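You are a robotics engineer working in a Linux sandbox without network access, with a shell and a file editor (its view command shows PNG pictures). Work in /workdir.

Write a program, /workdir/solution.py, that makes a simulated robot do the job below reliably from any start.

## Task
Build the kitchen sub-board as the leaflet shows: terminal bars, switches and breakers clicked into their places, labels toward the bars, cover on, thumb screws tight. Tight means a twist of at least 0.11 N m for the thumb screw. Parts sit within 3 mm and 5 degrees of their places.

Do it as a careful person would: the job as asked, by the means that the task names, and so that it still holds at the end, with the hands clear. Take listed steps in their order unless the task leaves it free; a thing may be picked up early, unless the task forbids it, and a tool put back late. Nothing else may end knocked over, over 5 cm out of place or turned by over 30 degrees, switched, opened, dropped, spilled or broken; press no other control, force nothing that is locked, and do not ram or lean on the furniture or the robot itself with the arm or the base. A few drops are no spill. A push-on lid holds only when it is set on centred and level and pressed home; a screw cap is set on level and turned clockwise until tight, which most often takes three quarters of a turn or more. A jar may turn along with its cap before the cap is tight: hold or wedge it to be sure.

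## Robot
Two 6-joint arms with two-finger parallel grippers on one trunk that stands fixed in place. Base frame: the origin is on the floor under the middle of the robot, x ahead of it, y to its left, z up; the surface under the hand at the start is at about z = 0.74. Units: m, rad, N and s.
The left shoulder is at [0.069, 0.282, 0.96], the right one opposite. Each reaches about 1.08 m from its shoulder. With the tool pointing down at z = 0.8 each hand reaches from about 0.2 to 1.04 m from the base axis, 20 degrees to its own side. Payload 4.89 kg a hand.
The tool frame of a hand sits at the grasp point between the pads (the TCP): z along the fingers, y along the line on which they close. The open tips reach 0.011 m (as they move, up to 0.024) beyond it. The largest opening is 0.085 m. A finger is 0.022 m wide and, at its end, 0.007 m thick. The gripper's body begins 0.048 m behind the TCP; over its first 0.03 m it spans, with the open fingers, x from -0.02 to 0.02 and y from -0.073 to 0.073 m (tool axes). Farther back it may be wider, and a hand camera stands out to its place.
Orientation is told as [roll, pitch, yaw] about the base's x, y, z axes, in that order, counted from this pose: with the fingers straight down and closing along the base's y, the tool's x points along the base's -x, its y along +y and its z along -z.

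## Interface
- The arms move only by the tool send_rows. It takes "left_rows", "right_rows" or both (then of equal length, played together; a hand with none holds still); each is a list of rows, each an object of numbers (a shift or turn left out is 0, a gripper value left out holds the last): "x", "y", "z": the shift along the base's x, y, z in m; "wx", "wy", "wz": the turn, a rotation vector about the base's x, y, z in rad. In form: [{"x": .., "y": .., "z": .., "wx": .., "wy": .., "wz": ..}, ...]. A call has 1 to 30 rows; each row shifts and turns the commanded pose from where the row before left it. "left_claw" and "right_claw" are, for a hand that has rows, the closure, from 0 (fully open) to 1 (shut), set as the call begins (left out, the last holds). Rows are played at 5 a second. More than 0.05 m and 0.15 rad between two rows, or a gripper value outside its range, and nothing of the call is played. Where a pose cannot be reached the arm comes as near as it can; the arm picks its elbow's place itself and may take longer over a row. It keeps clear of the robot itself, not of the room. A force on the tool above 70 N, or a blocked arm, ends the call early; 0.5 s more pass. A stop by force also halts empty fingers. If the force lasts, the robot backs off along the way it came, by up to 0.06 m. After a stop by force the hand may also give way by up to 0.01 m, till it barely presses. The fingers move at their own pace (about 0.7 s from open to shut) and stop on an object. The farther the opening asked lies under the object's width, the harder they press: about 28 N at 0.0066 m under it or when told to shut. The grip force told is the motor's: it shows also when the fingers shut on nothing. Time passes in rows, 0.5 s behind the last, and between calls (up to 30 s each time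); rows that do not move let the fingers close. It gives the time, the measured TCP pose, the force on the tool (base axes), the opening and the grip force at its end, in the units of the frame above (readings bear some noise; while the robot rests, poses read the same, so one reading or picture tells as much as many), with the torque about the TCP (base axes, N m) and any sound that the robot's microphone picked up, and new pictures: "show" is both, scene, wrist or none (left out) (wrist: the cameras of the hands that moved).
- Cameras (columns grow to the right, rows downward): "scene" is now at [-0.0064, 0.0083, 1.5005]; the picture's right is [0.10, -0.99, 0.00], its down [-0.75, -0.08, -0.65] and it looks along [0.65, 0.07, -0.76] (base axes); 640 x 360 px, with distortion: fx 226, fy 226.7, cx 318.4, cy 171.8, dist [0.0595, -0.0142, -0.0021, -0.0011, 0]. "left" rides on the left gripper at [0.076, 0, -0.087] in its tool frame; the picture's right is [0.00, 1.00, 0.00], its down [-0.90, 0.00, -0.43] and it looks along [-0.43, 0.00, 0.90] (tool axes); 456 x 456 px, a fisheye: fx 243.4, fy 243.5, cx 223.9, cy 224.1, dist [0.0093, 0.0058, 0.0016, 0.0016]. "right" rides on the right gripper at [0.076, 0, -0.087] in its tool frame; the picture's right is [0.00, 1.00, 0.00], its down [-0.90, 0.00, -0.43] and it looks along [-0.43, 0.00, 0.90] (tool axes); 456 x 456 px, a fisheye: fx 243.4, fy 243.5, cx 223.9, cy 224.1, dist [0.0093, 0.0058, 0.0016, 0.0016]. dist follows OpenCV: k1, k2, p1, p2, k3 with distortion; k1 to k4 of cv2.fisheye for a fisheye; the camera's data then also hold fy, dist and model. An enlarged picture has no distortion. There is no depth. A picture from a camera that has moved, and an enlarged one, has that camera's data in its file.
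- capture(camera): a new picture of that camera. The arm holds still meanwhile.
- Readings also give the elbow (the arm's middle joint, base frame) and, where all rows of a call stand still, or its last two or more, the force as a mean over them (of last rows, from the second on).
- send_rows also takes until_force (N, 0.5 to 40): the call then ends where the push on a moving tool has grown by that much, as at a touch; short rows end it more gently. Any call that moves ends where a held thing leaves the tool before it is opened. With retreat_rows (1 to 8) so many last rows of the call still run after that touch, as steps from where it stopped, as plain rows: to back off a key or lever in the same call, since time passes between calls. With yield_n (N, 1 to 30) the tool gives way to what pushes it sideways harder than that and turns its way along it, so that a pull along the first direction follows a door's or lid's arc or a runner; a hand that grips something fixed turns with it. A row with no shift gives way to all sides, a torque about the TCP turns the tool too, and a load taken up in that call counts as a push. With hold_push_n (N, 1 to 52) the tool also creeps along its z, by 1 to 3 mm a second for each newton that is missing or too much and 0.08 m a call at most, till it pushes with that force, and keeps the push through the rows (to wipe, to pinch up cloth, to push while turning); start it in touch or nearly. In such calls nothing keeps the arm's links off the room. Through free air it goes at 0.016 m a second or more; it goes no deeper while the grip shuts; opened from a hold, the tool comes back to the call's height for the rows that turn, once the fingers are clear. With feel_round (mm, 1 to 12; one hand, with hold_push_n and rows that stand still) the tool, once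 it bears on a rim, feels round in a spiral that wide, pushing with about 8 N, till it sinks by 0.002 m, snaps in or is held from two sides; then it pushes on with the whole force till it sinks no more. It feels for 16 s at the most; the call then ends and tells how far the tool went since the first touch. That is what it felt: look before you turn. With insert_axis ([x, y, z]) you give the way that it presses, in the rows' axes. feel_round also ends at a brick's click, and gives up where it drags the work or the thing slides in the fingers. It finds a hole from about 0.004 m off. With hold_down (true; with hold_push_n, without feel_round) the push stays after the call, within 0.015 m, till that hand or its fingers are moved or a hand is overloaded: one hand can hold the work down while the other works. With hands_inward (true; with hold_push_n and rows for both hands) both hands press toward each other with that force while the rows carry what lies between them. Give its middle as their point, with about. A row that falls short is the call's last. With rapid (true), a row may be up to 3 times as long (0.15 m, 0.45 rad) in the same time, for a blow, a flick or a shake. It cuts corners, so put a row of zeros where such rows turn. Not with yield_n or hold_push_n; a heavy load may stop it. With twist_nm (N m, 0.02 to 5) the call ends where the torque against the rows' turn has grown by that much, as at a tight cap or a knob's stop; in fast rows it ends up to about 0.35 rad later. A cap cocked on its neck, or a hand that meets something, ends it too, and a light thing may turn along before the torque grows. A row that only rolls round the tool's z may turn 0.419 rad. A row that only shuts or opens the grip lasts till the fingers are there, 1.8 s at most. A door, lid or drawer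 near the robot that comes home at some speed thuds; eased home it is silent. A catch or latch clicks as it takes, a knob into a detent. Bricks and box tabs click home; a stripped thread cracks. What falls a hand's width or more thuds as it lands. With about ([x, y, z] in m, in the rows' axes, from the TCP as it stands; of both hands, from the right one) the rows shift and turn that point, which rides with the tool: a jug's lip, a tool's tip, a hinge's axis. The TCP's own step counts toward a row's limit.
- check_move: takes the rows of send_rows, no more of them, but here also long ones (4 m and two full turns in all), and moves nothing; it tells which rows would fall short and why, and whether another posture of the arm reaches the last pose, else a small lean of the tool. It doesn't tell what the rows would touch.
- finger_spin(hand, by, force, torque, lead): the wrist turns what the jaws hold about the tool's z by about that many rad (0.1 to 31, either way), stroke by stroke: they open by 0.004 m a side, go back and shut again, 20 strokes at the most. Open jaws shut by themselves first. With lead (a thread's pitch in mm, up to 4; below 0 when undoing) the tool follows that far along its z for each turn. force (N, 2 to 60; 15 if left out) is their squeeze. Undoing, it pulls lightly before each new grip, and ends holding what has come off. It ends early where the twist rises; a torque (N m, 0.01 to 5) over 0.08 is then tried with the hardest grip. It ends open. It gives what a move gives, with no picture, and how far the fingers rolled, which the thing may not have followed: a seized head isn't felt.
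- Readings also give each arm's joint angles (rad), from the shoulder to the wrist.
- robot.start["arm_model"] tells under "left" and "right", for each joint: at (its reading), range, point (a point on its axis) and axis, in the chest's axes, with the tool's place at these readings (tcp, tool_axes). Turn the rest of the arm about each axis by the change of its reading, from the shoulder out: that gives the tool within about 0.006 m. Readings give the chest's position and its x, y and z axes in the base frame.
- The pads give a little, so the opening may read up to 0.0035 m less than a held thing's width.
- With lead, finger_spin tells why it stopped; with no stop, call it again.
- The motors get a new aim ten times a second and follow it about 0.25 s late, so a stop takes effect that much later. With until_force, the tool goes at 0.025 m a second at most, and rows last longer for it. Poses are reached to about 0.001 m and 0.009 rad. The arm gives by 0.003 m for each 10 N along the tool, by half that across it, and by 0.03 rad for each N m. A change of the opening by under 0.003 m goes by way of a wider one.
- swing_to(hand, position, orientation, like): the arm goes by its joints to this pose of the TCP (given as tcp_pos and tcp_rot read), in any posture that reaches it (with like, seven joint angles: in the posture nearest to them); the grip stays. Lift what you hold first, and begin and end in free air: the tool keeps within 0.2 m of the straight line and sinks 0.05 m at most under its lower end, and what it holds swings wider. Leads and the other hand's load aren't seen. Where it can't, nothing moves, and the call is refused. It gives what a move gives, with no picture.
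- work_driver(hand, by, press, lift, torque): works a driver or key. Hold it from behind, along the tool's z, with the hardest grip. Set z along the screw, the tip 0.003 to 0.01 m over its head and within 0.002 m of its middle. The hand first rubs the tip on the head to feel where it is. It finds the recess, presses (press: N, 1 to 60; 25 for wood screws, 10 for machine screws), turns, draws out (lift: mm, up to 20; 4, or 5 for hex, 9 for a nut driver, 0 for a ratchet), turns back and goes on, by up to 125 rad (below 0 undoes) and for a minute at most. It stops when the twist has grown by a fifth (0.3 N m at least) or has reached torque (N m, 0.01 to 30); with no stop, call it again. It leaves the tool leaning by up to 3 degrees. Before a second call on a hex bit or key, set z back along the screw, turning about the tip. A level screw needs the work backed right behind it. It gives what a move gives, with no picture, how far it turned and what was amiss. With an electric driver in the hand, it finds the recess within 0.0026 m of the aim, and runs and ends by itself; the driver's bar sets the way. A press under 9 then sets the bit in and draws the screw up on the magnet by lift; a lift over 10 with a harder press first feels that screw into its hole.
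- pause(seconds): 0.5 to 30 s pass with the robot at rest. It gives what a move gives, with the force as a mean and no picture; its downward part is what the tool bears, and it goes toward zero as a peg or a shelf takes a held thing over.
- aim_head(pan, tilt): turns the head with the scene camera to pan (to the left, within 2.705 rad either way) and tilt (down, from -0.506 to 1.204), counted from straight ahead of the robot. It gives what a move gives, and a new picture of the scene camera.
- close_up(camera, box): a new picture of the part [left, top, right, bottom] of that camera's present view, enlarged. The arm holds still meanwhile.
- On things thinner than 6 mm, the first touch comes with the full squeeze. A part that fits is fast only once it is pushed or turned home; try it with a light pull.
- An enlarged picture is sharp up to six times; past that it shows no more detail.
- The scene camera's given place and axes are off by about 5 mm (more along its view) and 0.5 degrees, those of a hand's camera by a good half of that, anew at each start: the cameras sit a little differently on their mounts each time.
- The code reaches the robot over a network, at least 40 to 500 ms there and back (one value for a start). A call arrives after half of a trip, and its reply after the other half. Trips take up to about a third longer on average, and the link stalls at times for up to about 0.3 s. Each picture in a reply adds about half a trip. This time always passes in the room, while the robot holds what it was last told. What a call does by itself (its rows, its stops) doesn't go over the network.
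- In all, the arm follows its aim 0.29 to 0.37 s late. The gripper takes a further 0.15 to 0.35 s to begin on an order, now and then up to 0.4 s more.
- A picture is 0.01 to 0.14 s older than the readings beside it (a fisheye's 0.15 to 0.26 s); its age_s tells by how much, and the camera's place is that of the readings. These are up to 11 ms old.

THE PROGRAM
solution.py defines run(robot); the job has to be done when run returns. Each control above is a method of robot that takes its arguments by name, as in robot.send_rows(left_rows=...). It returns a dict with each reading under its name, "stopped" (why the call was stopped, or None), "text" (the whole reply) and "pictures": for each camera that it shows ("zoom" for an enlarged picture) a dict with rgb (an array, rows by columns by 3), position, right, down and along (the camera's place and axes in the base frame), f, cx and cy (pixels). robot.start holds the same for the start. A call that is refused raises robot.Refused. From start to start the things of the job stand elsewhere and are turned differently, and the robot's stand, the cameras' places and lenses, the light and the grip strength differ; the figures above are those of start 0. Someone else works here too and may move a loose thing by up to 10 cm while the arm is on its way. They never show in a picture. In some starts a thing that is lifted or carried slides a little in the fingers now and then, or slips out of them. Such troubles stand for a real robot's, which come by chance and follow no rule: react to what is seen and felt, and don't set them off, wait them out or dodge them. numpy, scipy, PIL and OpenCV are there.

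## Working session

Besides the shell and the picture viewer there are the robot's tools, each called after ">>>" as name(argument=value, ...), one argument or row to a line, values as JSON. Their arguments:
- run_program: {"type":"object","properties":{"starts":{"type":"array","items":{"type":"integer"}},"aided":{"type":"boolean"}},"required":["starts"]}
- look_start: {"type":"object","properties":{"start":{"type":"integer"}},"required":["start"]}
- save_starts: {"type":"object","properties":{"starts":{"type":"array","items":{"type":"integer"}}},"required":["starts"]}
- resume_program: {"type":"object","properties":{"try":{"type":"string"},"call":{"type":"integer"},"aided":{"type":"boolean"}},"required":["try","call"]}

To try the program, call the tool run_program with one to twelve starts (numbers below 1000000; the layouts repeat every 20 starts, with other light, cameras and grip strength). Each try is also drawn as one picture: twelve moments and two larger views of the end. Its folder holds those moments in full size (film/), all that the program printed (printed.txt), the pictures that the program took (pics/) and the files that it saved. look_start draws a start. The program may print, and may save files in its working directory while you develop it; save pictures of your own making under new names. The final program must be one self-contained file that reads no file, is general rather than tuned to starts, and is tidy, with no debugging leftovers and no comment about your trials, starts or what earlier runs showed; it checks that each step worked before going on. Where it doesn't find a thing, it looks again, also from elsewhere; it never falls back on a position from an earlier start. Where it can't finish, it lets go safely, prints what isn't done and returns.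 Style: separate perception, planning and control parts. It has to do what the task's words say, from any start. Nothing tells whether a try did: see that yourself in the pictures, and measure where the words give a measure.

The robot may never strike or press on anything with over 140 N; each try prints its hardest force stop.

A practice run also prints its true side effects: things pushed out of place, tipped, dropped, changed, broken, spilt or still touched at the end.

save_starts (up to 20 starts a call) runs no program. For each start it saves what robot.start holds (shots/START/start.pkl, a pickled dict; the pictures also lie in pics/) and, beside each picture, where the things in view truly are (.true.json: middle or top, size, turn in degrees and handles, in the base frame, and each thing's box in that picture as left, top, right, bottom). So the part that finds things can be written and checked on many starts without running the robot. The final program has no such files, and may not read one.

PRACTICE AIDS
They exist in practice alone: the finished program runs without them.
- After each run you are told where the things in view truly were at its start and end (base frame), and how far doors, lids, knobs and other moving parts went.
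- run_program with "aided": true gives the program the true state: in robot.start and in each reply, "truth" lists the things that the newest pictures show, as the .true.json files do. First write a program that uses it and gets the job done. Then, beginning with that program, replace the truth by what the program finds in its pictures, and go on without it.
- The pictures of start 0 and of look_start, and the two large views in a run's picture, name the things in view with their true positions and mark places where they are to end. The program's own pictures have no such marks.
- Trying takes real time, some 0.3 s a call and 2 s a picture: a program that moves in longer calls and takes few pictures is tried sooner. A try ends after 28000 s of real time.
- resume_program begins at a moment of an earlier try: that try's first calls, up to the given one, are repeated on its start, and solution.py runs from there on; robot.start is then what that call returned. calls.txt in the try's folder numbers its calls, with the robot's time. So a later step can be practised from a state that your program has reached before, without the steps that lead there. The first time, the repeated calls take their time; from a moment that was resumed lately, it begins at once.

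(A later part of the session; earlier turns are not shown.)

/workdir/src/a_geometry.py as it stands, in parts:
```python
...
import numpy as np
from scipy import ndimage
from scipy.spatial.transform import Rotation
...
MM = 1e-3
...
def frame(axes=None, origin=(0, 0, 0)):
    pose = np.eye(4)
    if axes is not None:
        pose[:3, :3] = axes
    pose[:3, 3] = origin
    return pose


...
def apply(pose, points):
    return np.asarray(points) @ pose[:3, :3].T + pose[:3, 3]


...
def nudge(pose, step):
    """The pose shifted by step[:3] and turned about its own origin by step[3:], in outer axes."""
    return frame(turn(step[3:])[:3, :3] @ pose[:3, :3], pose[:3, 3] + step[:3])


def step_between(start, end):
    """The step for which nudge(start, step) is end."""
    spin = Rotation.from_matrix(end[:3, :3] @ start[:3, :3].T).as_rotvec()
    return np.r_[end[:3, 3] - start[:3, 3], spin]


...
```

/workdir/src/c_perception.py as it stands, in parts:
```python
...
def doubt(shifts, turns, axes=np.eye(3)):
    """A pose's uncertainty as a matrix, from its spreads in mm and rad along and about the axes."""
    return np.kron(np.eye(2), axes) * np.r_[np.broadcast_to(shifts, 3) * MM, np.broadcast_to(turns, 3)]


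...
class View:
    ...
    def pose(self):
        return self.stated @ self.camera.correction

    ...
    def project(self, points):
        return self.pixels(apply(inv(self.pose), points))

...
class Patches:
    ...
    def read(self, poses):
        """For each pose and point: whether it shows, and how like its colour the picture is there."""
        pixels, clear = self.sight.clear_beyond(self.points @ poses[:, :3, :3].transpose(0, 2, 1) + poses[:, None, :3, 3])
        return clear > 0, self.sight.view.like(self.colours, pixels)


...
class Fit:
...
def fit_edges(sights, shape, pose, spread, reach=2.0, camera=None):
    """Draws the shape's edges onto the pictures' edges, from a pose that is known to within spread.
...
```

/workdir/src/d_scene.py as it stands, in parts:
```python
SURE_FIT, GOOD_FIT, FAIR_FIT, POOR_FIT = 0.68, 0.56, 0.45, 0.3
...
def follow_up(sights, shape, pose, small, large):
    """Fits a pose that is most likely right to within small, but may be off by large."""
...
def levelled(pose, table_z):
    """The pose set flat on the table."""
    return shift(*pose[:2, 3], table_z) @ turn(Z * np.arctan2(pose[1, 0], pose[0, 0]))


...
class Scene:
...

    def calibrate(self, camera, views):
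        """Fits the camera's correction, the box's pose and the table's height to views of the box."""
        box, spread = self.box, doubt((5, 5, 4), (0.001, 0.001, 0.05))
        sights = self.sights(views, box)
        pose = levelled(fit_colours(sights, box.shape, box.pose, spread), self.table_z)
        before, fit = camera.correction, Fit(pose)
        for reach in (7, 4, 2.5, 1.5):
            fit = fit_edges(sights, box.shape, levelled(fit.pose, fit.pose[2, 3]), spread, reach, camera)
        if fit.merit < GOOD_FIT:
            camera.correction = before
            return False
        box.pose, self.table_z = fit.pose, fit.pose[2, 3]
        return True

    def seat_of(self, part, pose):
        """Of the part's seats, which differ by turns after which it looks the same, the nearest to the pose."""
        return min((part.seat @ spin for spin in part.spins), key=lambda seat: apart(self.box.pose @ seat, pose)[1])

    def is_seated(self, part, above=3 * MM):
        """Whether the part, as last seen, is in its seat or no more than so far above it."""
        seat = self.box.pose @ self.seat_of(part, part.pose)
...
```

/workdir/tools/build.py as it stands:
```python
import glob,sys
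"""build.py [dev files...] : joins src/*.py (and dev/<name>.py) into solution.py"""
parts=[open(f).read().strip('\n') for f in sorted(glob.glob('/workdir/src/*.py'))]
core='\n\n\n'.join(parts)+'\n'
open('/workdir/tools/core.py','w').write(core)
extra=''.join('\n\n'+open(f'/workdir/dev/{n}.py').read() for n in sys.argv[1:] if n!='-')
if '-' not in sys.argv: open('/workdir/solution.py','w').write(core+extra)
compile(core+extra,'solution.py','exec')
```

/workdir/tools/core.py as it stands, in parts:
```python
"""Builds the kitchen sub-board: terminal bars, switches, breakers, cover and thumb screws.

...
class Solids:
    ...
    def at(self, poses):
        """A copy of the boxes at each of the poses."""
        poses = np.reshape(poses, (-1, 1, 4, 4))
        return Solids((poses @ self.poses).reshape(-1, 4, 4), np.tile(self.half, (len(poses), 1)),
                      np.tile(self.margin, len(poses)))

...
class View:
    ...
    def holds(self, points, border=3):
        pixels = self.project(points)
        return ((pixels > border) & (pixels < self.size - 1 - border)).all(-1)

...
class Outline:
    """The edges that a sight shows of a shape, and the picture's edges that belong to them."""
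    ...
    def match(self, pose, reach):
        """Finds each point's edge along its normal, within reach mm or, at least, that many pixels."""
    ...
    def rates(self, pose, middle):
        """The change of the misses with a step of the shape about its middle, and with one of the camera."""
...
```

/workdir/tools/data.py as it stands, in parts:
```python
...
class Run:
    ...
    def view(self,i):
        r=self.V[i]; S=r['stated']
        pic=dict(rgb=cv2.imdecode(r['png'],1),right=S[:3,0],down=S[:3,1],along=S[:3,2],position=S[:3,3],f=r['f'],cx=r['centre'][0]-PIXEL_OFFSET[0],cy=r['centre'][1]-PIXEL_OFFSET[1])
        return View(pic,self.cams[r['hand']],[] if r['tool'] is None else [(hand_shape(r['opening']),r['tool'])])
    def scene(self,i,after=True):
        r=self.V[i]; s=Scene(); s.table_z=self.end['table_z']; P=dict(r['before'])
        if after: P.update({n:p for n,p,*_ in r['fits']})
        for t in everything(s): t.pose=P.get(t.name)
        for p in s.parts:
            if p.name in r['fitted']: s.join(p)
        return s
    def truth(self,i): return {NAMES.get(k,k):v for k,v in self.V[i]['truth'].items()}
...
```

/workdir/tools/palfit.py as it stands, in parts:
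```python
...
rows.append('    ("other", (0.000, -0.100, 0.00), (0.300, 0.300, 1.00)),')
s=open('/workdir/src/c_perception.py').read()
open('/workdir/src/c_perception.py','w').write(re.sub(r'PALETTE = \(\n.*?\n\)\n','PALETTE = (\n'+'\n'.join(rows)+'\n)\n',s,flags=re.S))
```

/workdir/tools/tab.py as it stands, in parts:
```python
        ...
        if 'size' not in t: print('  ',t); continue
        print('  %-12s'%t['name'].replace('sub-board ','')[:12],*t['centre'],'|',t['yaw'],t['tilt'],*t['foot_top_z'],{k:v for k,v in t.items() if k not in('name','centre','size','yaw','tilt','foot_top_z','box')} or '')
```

View /workdir/view/a.png

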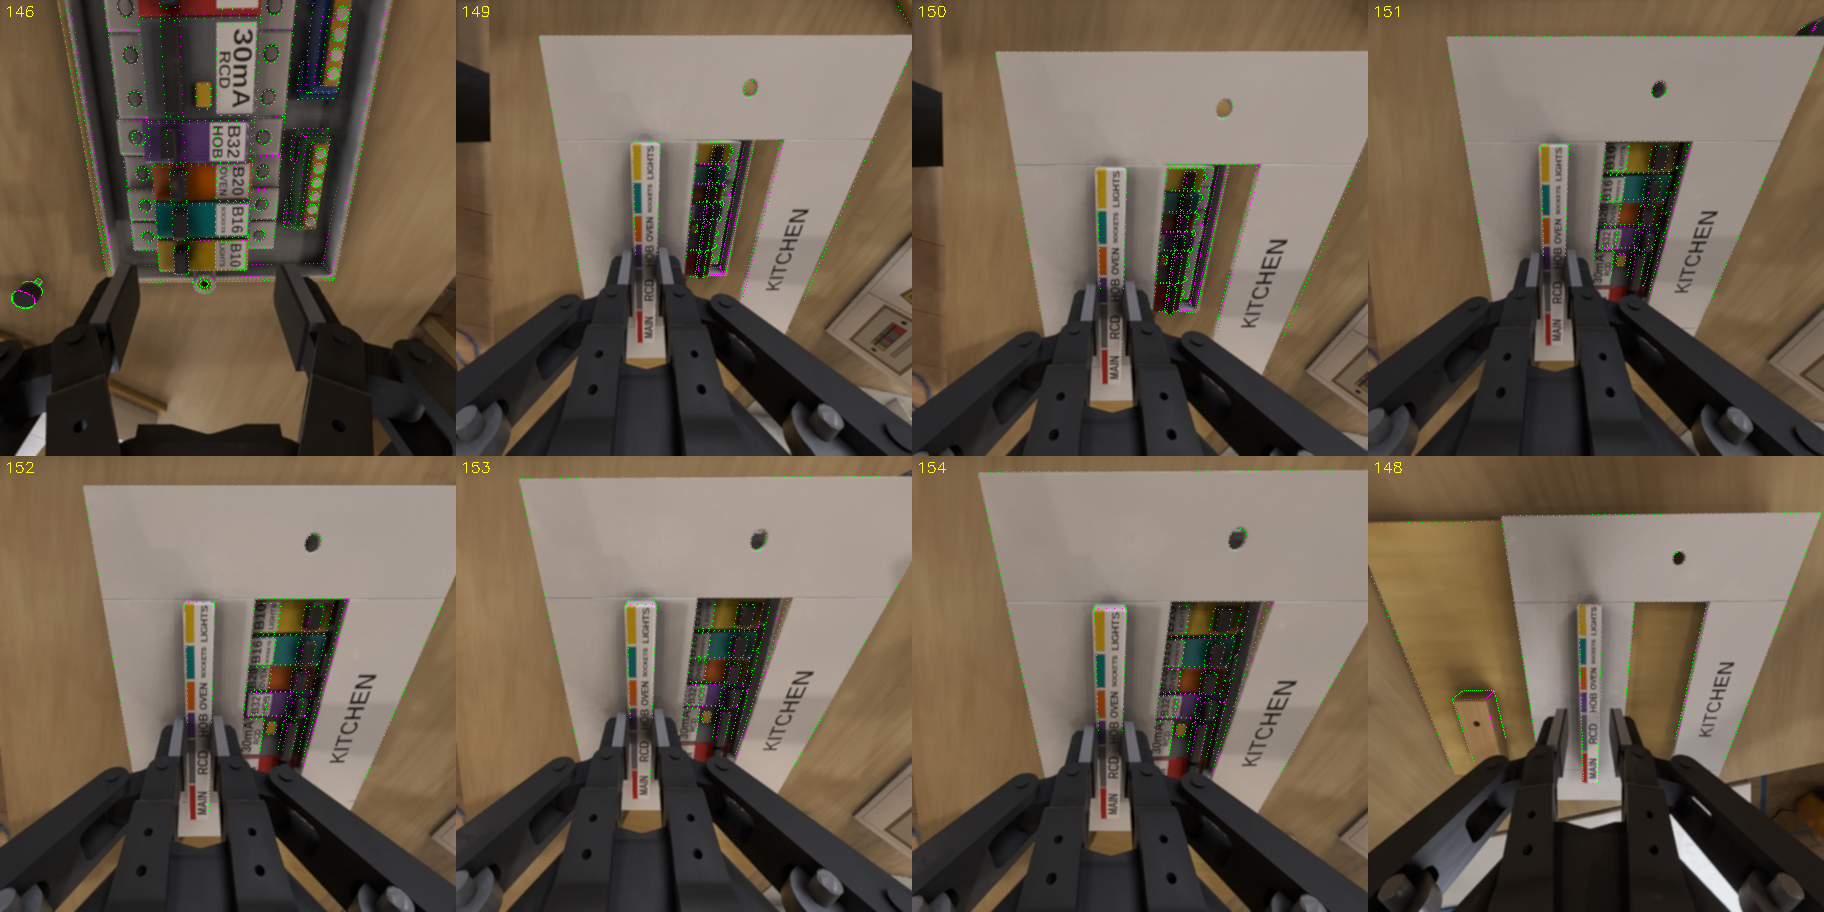

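```bash
cd /workdir && python - <<'EOF'
p='src/c_perception.py'; s=open(p).read()
s+='''

def fit_mount(camera, shape, pose, sightings):
    """Sets the camera's correction, and returns the shape's level pose, that best explain the (view, pose)
    at which the shape was seen in each view by itself."""
    targets = [(view, view.project(apply(seen, shape.corners))) for view, seen in sightings]
    sizes = np.array([0.02, 0.02, 5 * MM, 1e-4, 1e-4, 0.1, *[3 * MM] * 3, *[0.006] * 3])

    def misses(unknowns):
        camera.correction = nudge(frame(), (unknowns * sizes)[6:])
        corners = apply(nudge(pose, (unknowns * sizes)[:6]), shape.corners)
        return np.concatenate([unknowns, *((view.project(corners) - seen).ravel() / 3 for view, seen in targets)])

    best = optimize.least_squares(misses, np.zeros(12), loss="soft_l1").x
    misses(best)
    return nudge(pose, (best * sizes)[:6])
'''
open(p,'w').write(s)
p='src/a_geometry.py'; s=open(p).read()
s=s.replace("from scipy import ndimage","from scipy import ndimage, optimize"); open(p,'w').write(s)
p='src/d_scene.py'; s=open(p).read()
i=s.index('    def calibrate(self'); j=s.index('    def seat_of')
s=s[:i]+'''    def calibrate(self, camera, views):
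        """Fits the camera's correction, the box's pose and the table's height to views of the box."""
        box, before = self.box, camera.correction
        sights = self.sights(views, box)
        fits = [follow_up([sight], box.shape, box.pose, doubt(4, 0.01), doubt((9, 9, 5), (0.01, 0.01, 0.03)))
                for sight in sights]
        sightings = [(view, fit.pose) for view, fit in zip(views, fits) if fit.merit > GOOD_FIT]
        if len(sightings) < 4:
            return False
        fit = Fit(fit_mount(camera, box.shape, box.pose, sightings))
        for reach in (2.5, 1.5):
            fit = fit_edges(sights, box.shape, levelled(fit.pose, fit.pose[2, 3]),
                            doubt(3, (0.0003, 0.0003, 0.02)), reach, camera)
        if fit.merit < GOOD_FIT:
            camera.correction = before
            return False
        box.pose, self.table_z = fit.pose, fit.pose[2, 3]
        return True

'''+s[j:]
open(p,'w').write(s)
EOF
python tools/build.py - && cd tools && export OMP_NUM_THREADS=1 OPENBLAS_NUM_THREADS=1 && cat > tcal.py <<'EOF'
from data import *
def cal_views(R,h):
    ns=sorted(n for n,(t,_) in R.L['states'].items() if 'calibrating' in t); nxt=sorted(R.L['states'])
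    n0=next(n for n in ns if h in R.L['states'][n][0])
    idx=[i for i,v in enumerate(R.V) if v['n']>n0 and v['hand']==h][:5 if '131' in R.d else 6]
    return idx
def recal(R,verbose=True):
    for h in('left','right'):
        idx=cal_views(R,h); s=R.scene(idx[0],False); R.cams[h].correction=frame(); t0=time.time()
        ok=s.calibrate(R.cams[h],[R.view(i) for i in idx]); T=R.truth(idx[0])['back box'][0]
        if verbose: print(R.d[-3:],h,ok,step_between(frame(),R.cams[h].correction)*1e3,'box',(apply(s.box.pose,(0,0,0.0355))-T['centre'])*1e3,'z %.1f'%(s.table_z*1e3),'%.0fs'%(time.time()-t0))
    return s
if __name__=='__main__':
    for t in sys.argv[1:]: recal(Run(t))
EOF
python tcal.py 131 205 216
```

```text
131 left True [ 2.94  0.16 -3.35 -2.02 -2.19  0.37] box [-0.37 -0.11  0.15] z 739.6 8s
131 right True [ 0.08  1.2   0.68 -3.54  9.99  1.14] box [-0.01 -0.37 -0.72] z 738.8 7s
205 left True [-0.37  0.84  0.46 -1.95 -1.28  4.39] box [ 0.33 -0.25  0.2 ] z 739.7 7s
205 right True [-0.63 -0.87  1.6  -3.74  0.38 -2.03] box [ 0.73  0.01 -1.01] z 738.5 6s
216 left True [ 2.42  1.27 -0.25  0.36 -0.52  2.  ] box [-0.38 -0.64  0.52] z 740.0 7s
216 right True [ 3.25  4.11  9.88 -3.17 -3.29 -1.78] box [ 0.15 -0.31 -0.51] z 739.0 7s
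```

```bash
cd /workdir/tools && export OMP_NUM_THREADS=1 OPENBLAS_NUM_THREADS=1 && cat > ba.py <<'EOF'
"""bundle adjustment of the models' dimensions"""
from tcal import *
import scipy.sparse as sp, scipy.sparse.linalg as sl
def kind(n): return 'sw' if 'switch' in n else 'br' if 'breaker' in n else 'bar' if 'bar' in n else 'screw' if 'screw' in n else n
def keys(k,shape,pts):
    """for each point a list of (key, direction)"""
    out=[[] for _ in pts]; on=np.zeros(len(pts),bool)
    for b,col in zip(shape.blocks,shape.colours):
        m=((pts>=b[:,0]-1e-7)&(pts<=b[:,1]+1e-7)).all(1)&((np.abs(pts[:,:,None]-b)<1e-7).sum((1,2))>=2)&~on; on|=m
        col='nose' if k in('sw','br') and abs(b[2,1]-b[2,0]-0.024)<0.002 else 'col' if col in('blue','green') else col
        for i in np.flatnonzero(m):
            for a in range(3):
                if (np.abs(pts[i,a]-b[a])<1e-7).any():
                    v=round(pts[i,a]*1e3,2); sym=a==0 or (a==1 and abs(b[1].sum())<1e-6) or (a==1 and k in('sw','br') and col=='white')
                    kk='swbr' if k in('sw','br') and a>0 else k
                    out[i].append(((kk,'xyz'[a],abs(v) if sym else v,'' if a==2 else col),np.eye(3)[a]*(np.sign(v) if sym else 1)))
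    for (x,y,r,z0,z1),col in zip(shape.rods,shape.colours[len(shape.blocks):]):
        d=pts[:,:2]-(x,y); m=(np.abs(np.linalg.norm(d,axis=1)-r)<1e-7)&(pts[:,2]>z0-1e-7)&(pts[:,2]<z1+1e-7)&~on; on|=m; kk='swbr' if k in('sw','br') else k
        for i in np.flatnonzero(m):
            out[i].append(((kk,'r',round(r*1e3,2),col),np.r_[d[i]/r,0]))
            if abs(x)>1e-6: out[i].append(((k,'cx',round(abs(x)*1e3,2),''),X*np.sign(x)))
            if abs(y)>1e-6: out[i].append(((kk,'cy',round(abs(y)*1e3,2),''),Y*np.sign(y)))
            for z in(z0,z1):
                if abs(pts[i,2]-z)<1e-7: out[i].append(((kk,'z',float(round(z*1e3-0.049,0)) if kk!='bar' else round(z*1e3,2),''),Z))
    return out
obs=[]; groups={}; camlist=[]
for tag in sys.argv[1:]:
    R=Run(tag); s0=recal(R,False); camlist+=[R.cams['left'],R.cams['right']]; T0={}
    for i in range(len(R.V)):
        for n,ts in R.truth(i).items():
            if n not in T0 or len(ts)>len(T0[n]): T0[n]=ts
    cal=cal_views(R,'left')+cal_views(R,'right'); touched=set(); first={}
    for i,r in enumerate(R.V):
        if r['hand']=='scene': continue
        if r['load']: touched.add(r['load'])
        s=R.scene(i); v=None
        for th in [s.box,*s.parts]:
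            if th.name in touched or r['load']: continue
            if th is s.box:
                if i not in cal: continue
                pose=levelled(s0.box.pose,0.74)
            else:
                f=[x for x in r['fits'] if x[0]==th.name and x[2]>0.6]
                if not f or (i<8 and kind(th.name)=='screw'): continue
                pose=f[-1][1]; ts=R.truth(i).get('thumb screw' if 'screw' in th.name else th.name)
                if not ts: continue
                t=min(ts,key=lambda t:np.linalg.norm(th.middle-t['centre']))
                if t['tilt']!=0 or t['foot_top_z'][0] not in(0.74,0.749) or np.linalg.norm(th.middle-t['centre'])>0.006: continue
                if first.setdefault(th.name,t['centre'])!=t['centre']: continue
                pose=levelled(pose,t['foot_top_z'][0])
            v=v or R.view(i)
            if not v.holds(apply(pose,th.shape.middle)): continue
            g=groups.setdefault((tag,th.name),dict(pose=pose,id=len(groups)))
            obs.append((s.sights([v],th)[0],th,g))
print(len(obs),len(groups))
P={}; delta={}
def pid(k): return P.setdefault(k,len(P))
cam0=[step_between(frame(),c.correction) for c in camlist]; nc=6*len(camlist); ng=3*len(groups)
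for stage,width in enumerate((3,2,1.5,1.2,1,1)):
    O=[]
    for sg,th,g in obs:
        o=Outline(sg,th.shape,g['pose']); o.K=keys(kind(th.name),th.shape,o.points); o.base=o.points.copy()
        rows=[(i,pid(k),d) for i,ks in enumerate(o.K) for k,d in ks]
        if not rows: continue
        o.I,o.J,o.D=map(np.array,zip(*rows)); O.append((o,th,g))
    dv=np.array([delta.get(k,0.) for k in P])
    def upd(o):
        o.points=o.base.copy(); np.add.at(o.points,o.I,o.D*dv[o.J,None])
    for o,th,g in O: upd(o); o.match(g['pose'],width)
    for it in range(3):
        N=nc+ng+len(P); H=np.zeros((N,N)); b=np.zeros(N); cnt=np.zeros(len(P))
        for o,th,g in O:
            upd(o); m=o.misses(g['pose']); q=o.rates(g['pose'],g['pose'][:3,3]); A=np.zeros((len(m),N)); c=6*[id(x) for x in camlist].index(id(o.view.camera))
            A[:,c:c+6]=q[:,6:]; A[:,nc+3*g['id']:nc+3*g['id']+3]=q[:,[0,1,5]]
            np.add.at(A,(o.I,nc+ng+o.J),((q[o.I,:3]@g['pose'][:3,:3])*o.D).sum(1))
            w=o.trust/(1+(m/(0.3*width))**2)**2/0.36; u=np.flatnonzero(np.abs(A).sum(0)); Au=A[:,u]; H[np.ix_(u,u)]+=(Au.T*w)@Au; b[u]+=(Au.T*w)@m; np.add.at(cnt,o.J,w[o.I]*0.36)
        pr=np.r_[np.tile([(4*MM)**-2]*3+[0.008**-2]*3,len(camlist)),np.full(ng,1.),np.full(len(P),(0.25*MM)**-2)]
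        cur=np.r_[np.ravel([step_between(frame(),c.correction) for c in camlist]),np.zeros(ng),dv]
        st=-np.linalg.solve(H+np.diag(pr),b+pr*cur)
        for k,c in enumerate(camlist): c.correction=c.correction@nudge(frame(),st[6*k:6*k+6])
        for g in groups.values(): x=st[nc+3*g['id']:][:3]; g['pose']=nudge(g['pose'],np.array([x[0],x[1],0,0,0,x[2]]))
        dv=dv+st[nc+ng:]
    delta=dict(zip(P,dv))
for c,c0 in zip(camlist,cam0): print('cam change',(step_between(frame(),c.correction)-c0)*1e3)
last=None
for k in sorted(P,key=lambda k:(k[0],k[1],k[3],k[2])):
    if cnt[P[k]]>25:
        if k[:2]!=last: print('\n%s %s:'%k[:2],end=' '); last=k[:2]
        print('%s%g>%.2f'%(k[3][:3]+' ' if k[3] else '',k[2],k[2]+delta[k]*1e3),end=', ')
EOF
time python ba.py 131 205 216
```

```text
281 23
cam change [-0.01  0.03 -0.02  0.03  0.22 -2.48]
cam change [ 0.41  1.09 -0.83  2.66 -1.37 -0.38]
cam change [-0.32  0.48  0.21  1.99  1.25 -0.87]
cam change [-0.95  0.83 -0.84  1.84  2.82  2.26]
cam change [ 0.37 -0.12  0.59  0.16 -0.62 -0.78]
cam change [-0.75  0.16 -0.69  0.28  2.09  0.62]

back box cx: 96>96.05, 
back box cy: 14>14.05, 
back box r: bra 4.5>4.38, dar 2.6>2.43, gre 7>7.03, 
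back box x: boa 130>130.07, col 8.5>8.43, col 11.4>11.59, col 28>27.83, col 56>56.08, col 72.6>72.38, col 75.5>75.49, gre 1.4>1.63, gre 16.6>16.32, gre 19.4>19.62, gre 34.6>34.31, gre 37.4>37.58, gre 52.6>52.30, gre 55.4>55.48, gre 70.6>70.30, gre 73.4>73.47, gre 109.3>109.83, gre 110>108.75, gre 112>112.12, ste 84>84.16, 
back box y: boa 95>95.09, col 44.5>44.49, col 47.4>47.51, col 62.6>62.47, col 65.5>65.54, gre -82>-82.28, gre -79.3>-79.20, gre -54>-54.06, gre -34>-34.18, gre 6>6.56, gre 26>26.15, gre 79.3>78.87, gre 80>82.48, gre 82>82.08, ste -31.5>-31.73, ste 3.5>3.59, 
back box z: 18>18.34, 24>24.01, 30>29.87, 30.4>29.75, 31>30.62, 42>41.05, 70>70.40, 71>70.70, 
bar cx: 4.31>4.29, 12.93>12.90, 21.55>21.55, 
bar r: ste 2.75>2.80, 
bar x: bra 27>26.94, col 30>29.80, 
bar y: bra 3.9>4.01, col 7>6.91, 
bar z: 0>0.05, 18.2>18.74, 24.2>24.89, 25.6>25.74, 
br x: dar 6.4>5.99, lab 7.7>8.31, nos 8.5>8.23, whi 6.2>6.35, whi 8.5>8.41, 
cover cx: 96>95.99, 
cover cy: 14>14.10, 
cover r: dar 3.4>2.97, 
cover x: lab 72>71.77, whi 73>72.57, whi 113.2>113.15, whi 116>116.20, 
cover y: lab 31.2>30.38, lab 44.2>43.75, whi -86>-86.06, whi -37.5>-37.45, whi 9.5>9.12, whi 86>86.06, 
cover z: 0>0.99, 36>38.02, 39>38.34, 55>54.99, 
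screw r: dar 8.3>8.74, dar 9.3>8.88, ste 2.5>2.52, 
screw z: 14>15.23, 27>26.21, 28>26.71, 
sw cx: 9>9.00, 
sw x: dar 15.4>15.23, lab 15.7>15.63, nos 17.5>17.44, whi 15.2>15.21, whi 17.5>17.41, 
swbr cy: 32>32.01, 
swbr r: ste 3.5>3.68, 
swbr y: dar -13.8>-13.83, dar -7>-7.10, lab 6.3>6.11, lab 21.2>21.45, nos 22.4>22.32, whi 18.3>18.29, whi 40>39.57, whi 41>40.79, yel -2>-1.93, yel 4>3.78, 
swbr z: 0>0.45, 8>7.33, 44>44.03, 45>43.92, 68>67.97, 69>67.94, 69.1>68.07, 71>70.84, 76>75.41, 
real	2m28.864s
user	2m24.075s
sys	0m4.700s
```

```bash
cd /workdir && ls -la . src dev tools runs | head -120 && wc -l src/*.py
```

```text
.:
total 160
drwxr-xr-x 10 agent agent  4096 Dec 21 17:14 .
drwxr-xr-x 22 root  root   4096 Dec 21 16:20 ..
-rw-r--r--  1 agent agent   341 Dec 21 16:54 M5.pkl
drwxr-xr-x  2 agent agent  4096 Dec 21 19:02 dev
drwxr-xr-x  2 agent agent  4096 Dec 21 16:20 pics
drwxr-xr-x 35 agent agent  4096 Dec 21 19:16 runs
drwxr-xr-x 22 agent agent  4096 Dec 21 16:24 shots
-rw-r--r--  1 agent agent 95670 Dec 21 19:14 solution.py
drwxr-xr-x  2 agent agent  4096 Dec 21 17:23 src
drwxr-xr-x  3 agent agent  4096 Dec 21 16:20 start0
-rw-r--r--  1 agent agent 16972 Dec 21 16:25 tab.txt
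drwxr-xr-x  2 agent agent  4096 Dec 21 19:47 tools
drwxr-xr-x  2 agent agent  4096 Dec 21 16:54 view

dev:
total 24
drwxr-xr-x  2 agent agent 4096 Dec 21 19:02 .
drwxr-xr-x 10 agent agent 4096 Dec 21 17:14 ..
-rw-r--r--  1 agent agent  937 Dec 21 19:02 arm1.py
-rw-r--r--  1 agent agent 7543 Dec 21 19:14 log.py
-rw-r--r--  1 agent agent 1561 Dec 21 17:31 survey0.py

runs:
total 140
drwxr-xr-x 35 agent agent 4096 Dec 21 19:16 .
drwxr-xr-x 10 agent agent 4096 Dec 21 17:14 ..
drwxr-xr-x  4 agent agent 4096 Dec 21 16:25 002_start11
drwxr-xr-x  4 agent agent 4096 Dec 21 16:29 003_start11
drwxr-xr-x  4 agent agent 4096 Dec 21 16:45 004_start11
drwxr-xr-x  4 agent agent 4096 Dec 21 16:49 005_start11
drwxr-xr-x  4 agent agent 4096 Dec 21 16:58 006_start20
drwxr-xr-x  4 agent agent 4096 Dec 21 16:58 006_start32
drwxr-xr-x  4 agent agent 4096 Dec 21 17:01 007_start11
drwxr-xr-x  4 agent agent 4096 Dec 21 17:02 008_start11
drwxr-xr-x  4 agent agent 4096 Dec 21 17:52 009_start100
drwxr-xr-x  4 agent agent 4096 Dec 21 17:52 009_start101
drwxr-xr-x  4 agent agent 4096 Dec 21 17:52 009_start102
drwxr-xr-x  4 agent agent 4096 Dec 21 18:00 009_start103
drwxr-xr-x  4 agent agent 4096 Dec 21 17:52 009_start104
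drwxr-xr-x  4 agent agent 4096 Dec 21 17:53 009_start105
drwxr-xr-x  4 agent agent 4096 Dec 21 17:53 009_start106
drwxr-xr-x  4 agent agent 4096 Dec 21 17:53 009_start107
drwxr-xr-x  4 agent agent 4096 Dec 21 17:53 009_start108
drwxr-xr-x  4 agent agent 4096 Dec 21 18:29 009_start109
drwxr-xr-x  4 agent agent 4096 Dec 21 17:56 010_start110
drwxr-xr-x  4 agent agent 4096 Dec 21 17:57 010_start111
drwxr-xr-x  4 agent agent 4096 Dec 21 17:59 010_start112
drwxr-xr-x  4 agent agent 4096 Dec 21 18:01 010_start113
drwxr-xr-x  4 agent agent 4096 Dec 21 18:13 010_start114
drwxr-xr-x  4 agent agent 4096 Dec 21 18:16 010_start115
drwxr-xr-x  4 agent agent 4096 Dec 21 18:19 010_start116
drwxr-xr-x  4 agent agent 4096 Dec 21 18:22 010_start117
drwxr-xr-x  4 agent agent 4096 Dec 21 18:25 010_start118
drwxr-xr-x  4 agent agent 4096 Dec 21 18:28 010_start119
drwxr-xr-x  4 agent agent 4096 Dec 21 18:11 011_start131
drwxr-xr-x  4 agent agent 4096 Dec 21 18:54 012_start131
drwxr-xr-x  4 agent agent 4096 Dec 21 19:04 013_start131x
drwxr-xr-x  4 agent agent 4096 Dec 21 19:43 014_start205
drwxr-xr-x  4 agent agent 4096 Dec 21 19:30 014_start216

src:
total 108
drwxr-xr-x  2 agent agent  4096 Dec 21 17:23 .
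drwxr-xr-x 10 agent agent  4096 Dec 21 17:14 ..
-rw-r--r--  1 agent agent  9080 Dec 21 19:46 a_geometry.py
-rw-r--r--  1 agent agent  8374 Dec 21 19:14 b_models.py
-rw-r--r--  1 agent agent 18867 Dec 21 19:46 c_perception.py
-rw-r--r--  1 agent agent 12025 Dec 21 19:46 d_scene.py
-rw-r--r--  1 agent agent 15820 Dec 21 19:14 e_planning.py
-rw-r--r--  1 agent agent  7151 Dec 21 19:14 f_control.py
-rw-r--r--  1 agent agent 17881 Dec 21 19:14 g_job.py

tools:
total 1424
drwxr-xr-x  2 agent agent   4096 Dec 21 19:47 .
drwxr-xr-x 10 agent agent   4096 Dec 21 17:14 ..
-rw-r--r--  1 agent agent    755 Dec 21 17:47 an1.py
-rw-r--r--  1 agent agent    452 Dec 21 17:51 an2.py
-rw-r--r--  1 agent agent   5602 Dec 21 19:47 ba.py
-rw-r--r--  1 agent agent   3438 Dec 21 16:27 base.py
-rw-r--r--  1 agent agent    467 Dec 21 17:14 build.py
-rw-r--r--  1 agent agent    707 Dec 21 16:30 c1.py
-rw-r--r--  1 agent agent    366 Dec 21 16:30 c2.py
-rw-r--r--  1 agent agent   5627 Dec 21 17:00 collect.py
-rw-r--r--  1 agent agent  89210 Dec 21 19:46 core.py
-rw-r--r--  1 agent agent   4752 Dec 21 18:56 data.py
-rw-r--r--  1 agent agent    881 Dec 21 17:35 dbg.py
-rw-r--r--  1 agent agent   1570 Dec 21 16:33 g1.py
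-rw-r--r--  1 agent agent   2808 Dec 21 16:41 g2.py
-rw-r--r--  1 agent agent   6269 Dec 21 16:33 geo.py
-rw-r--r--  1 agent agent    803 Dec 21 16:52 h1.py
-rw-r--r--  1 agent agent    470 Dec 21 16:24 mont.py
-rw-r--r--  1 agent agent    725 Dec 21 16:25 mz.py
-rw-r--r--  1 agent agent   1066 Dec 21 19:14 names.py
-rw-r--r--  1 agent agent    745 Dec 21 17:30 ortho.py
-rw-r--r--  1 agent agent   1747 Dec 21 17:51 pal0.py
-rw-r--r--  1 agent agent   1417 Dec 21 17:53 palfit.py
-rw-r--r--  1 agent agent    798 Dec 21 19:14 resume.py
-rw-r--r--  1 agent agent    244 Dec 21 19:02 s1.txt
-rw-r--r--  1 agent agent    250 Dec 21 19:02 s2.txt
-rw-r--r--  1 agent agent 604117 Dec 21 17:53 samples0.pkl
-rw-r--r--  1 agent agent 603432 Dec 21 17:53 samples1.pkl
-rw-r--r--  1 agent agent    184 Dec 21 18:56 show.py
-rw-r--r--  1 agent agent    775 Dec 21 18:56 t1.py
-rw-r--r--  1 agent agent   1729 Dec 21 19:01 t2.py
-rw-r--r--  1 agent agent    700 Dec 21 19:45 t3.py
-rw-r--r--  1 agent agent    741 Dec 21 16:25 tab.py
-rw-r--r--  1 agent agent    827 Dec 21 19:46 tcal.py
-rw-r--r--  1 agent agent   3146 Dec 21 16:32 tri.py
-rw-r--r--  1 agent agent   1320 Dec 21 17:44 truecal.py
-rw-r--r--  1 agent agent   2796 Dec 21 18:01 tsearch.py
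  203 src/a_geometry.py
  171 src/b_models.py
  369 src/c_perception.py
  234 src/d_scene.py
  337 src/e_planning.py
  144 src/f_control.py
  394 src/g_job.py
 1852 total
```

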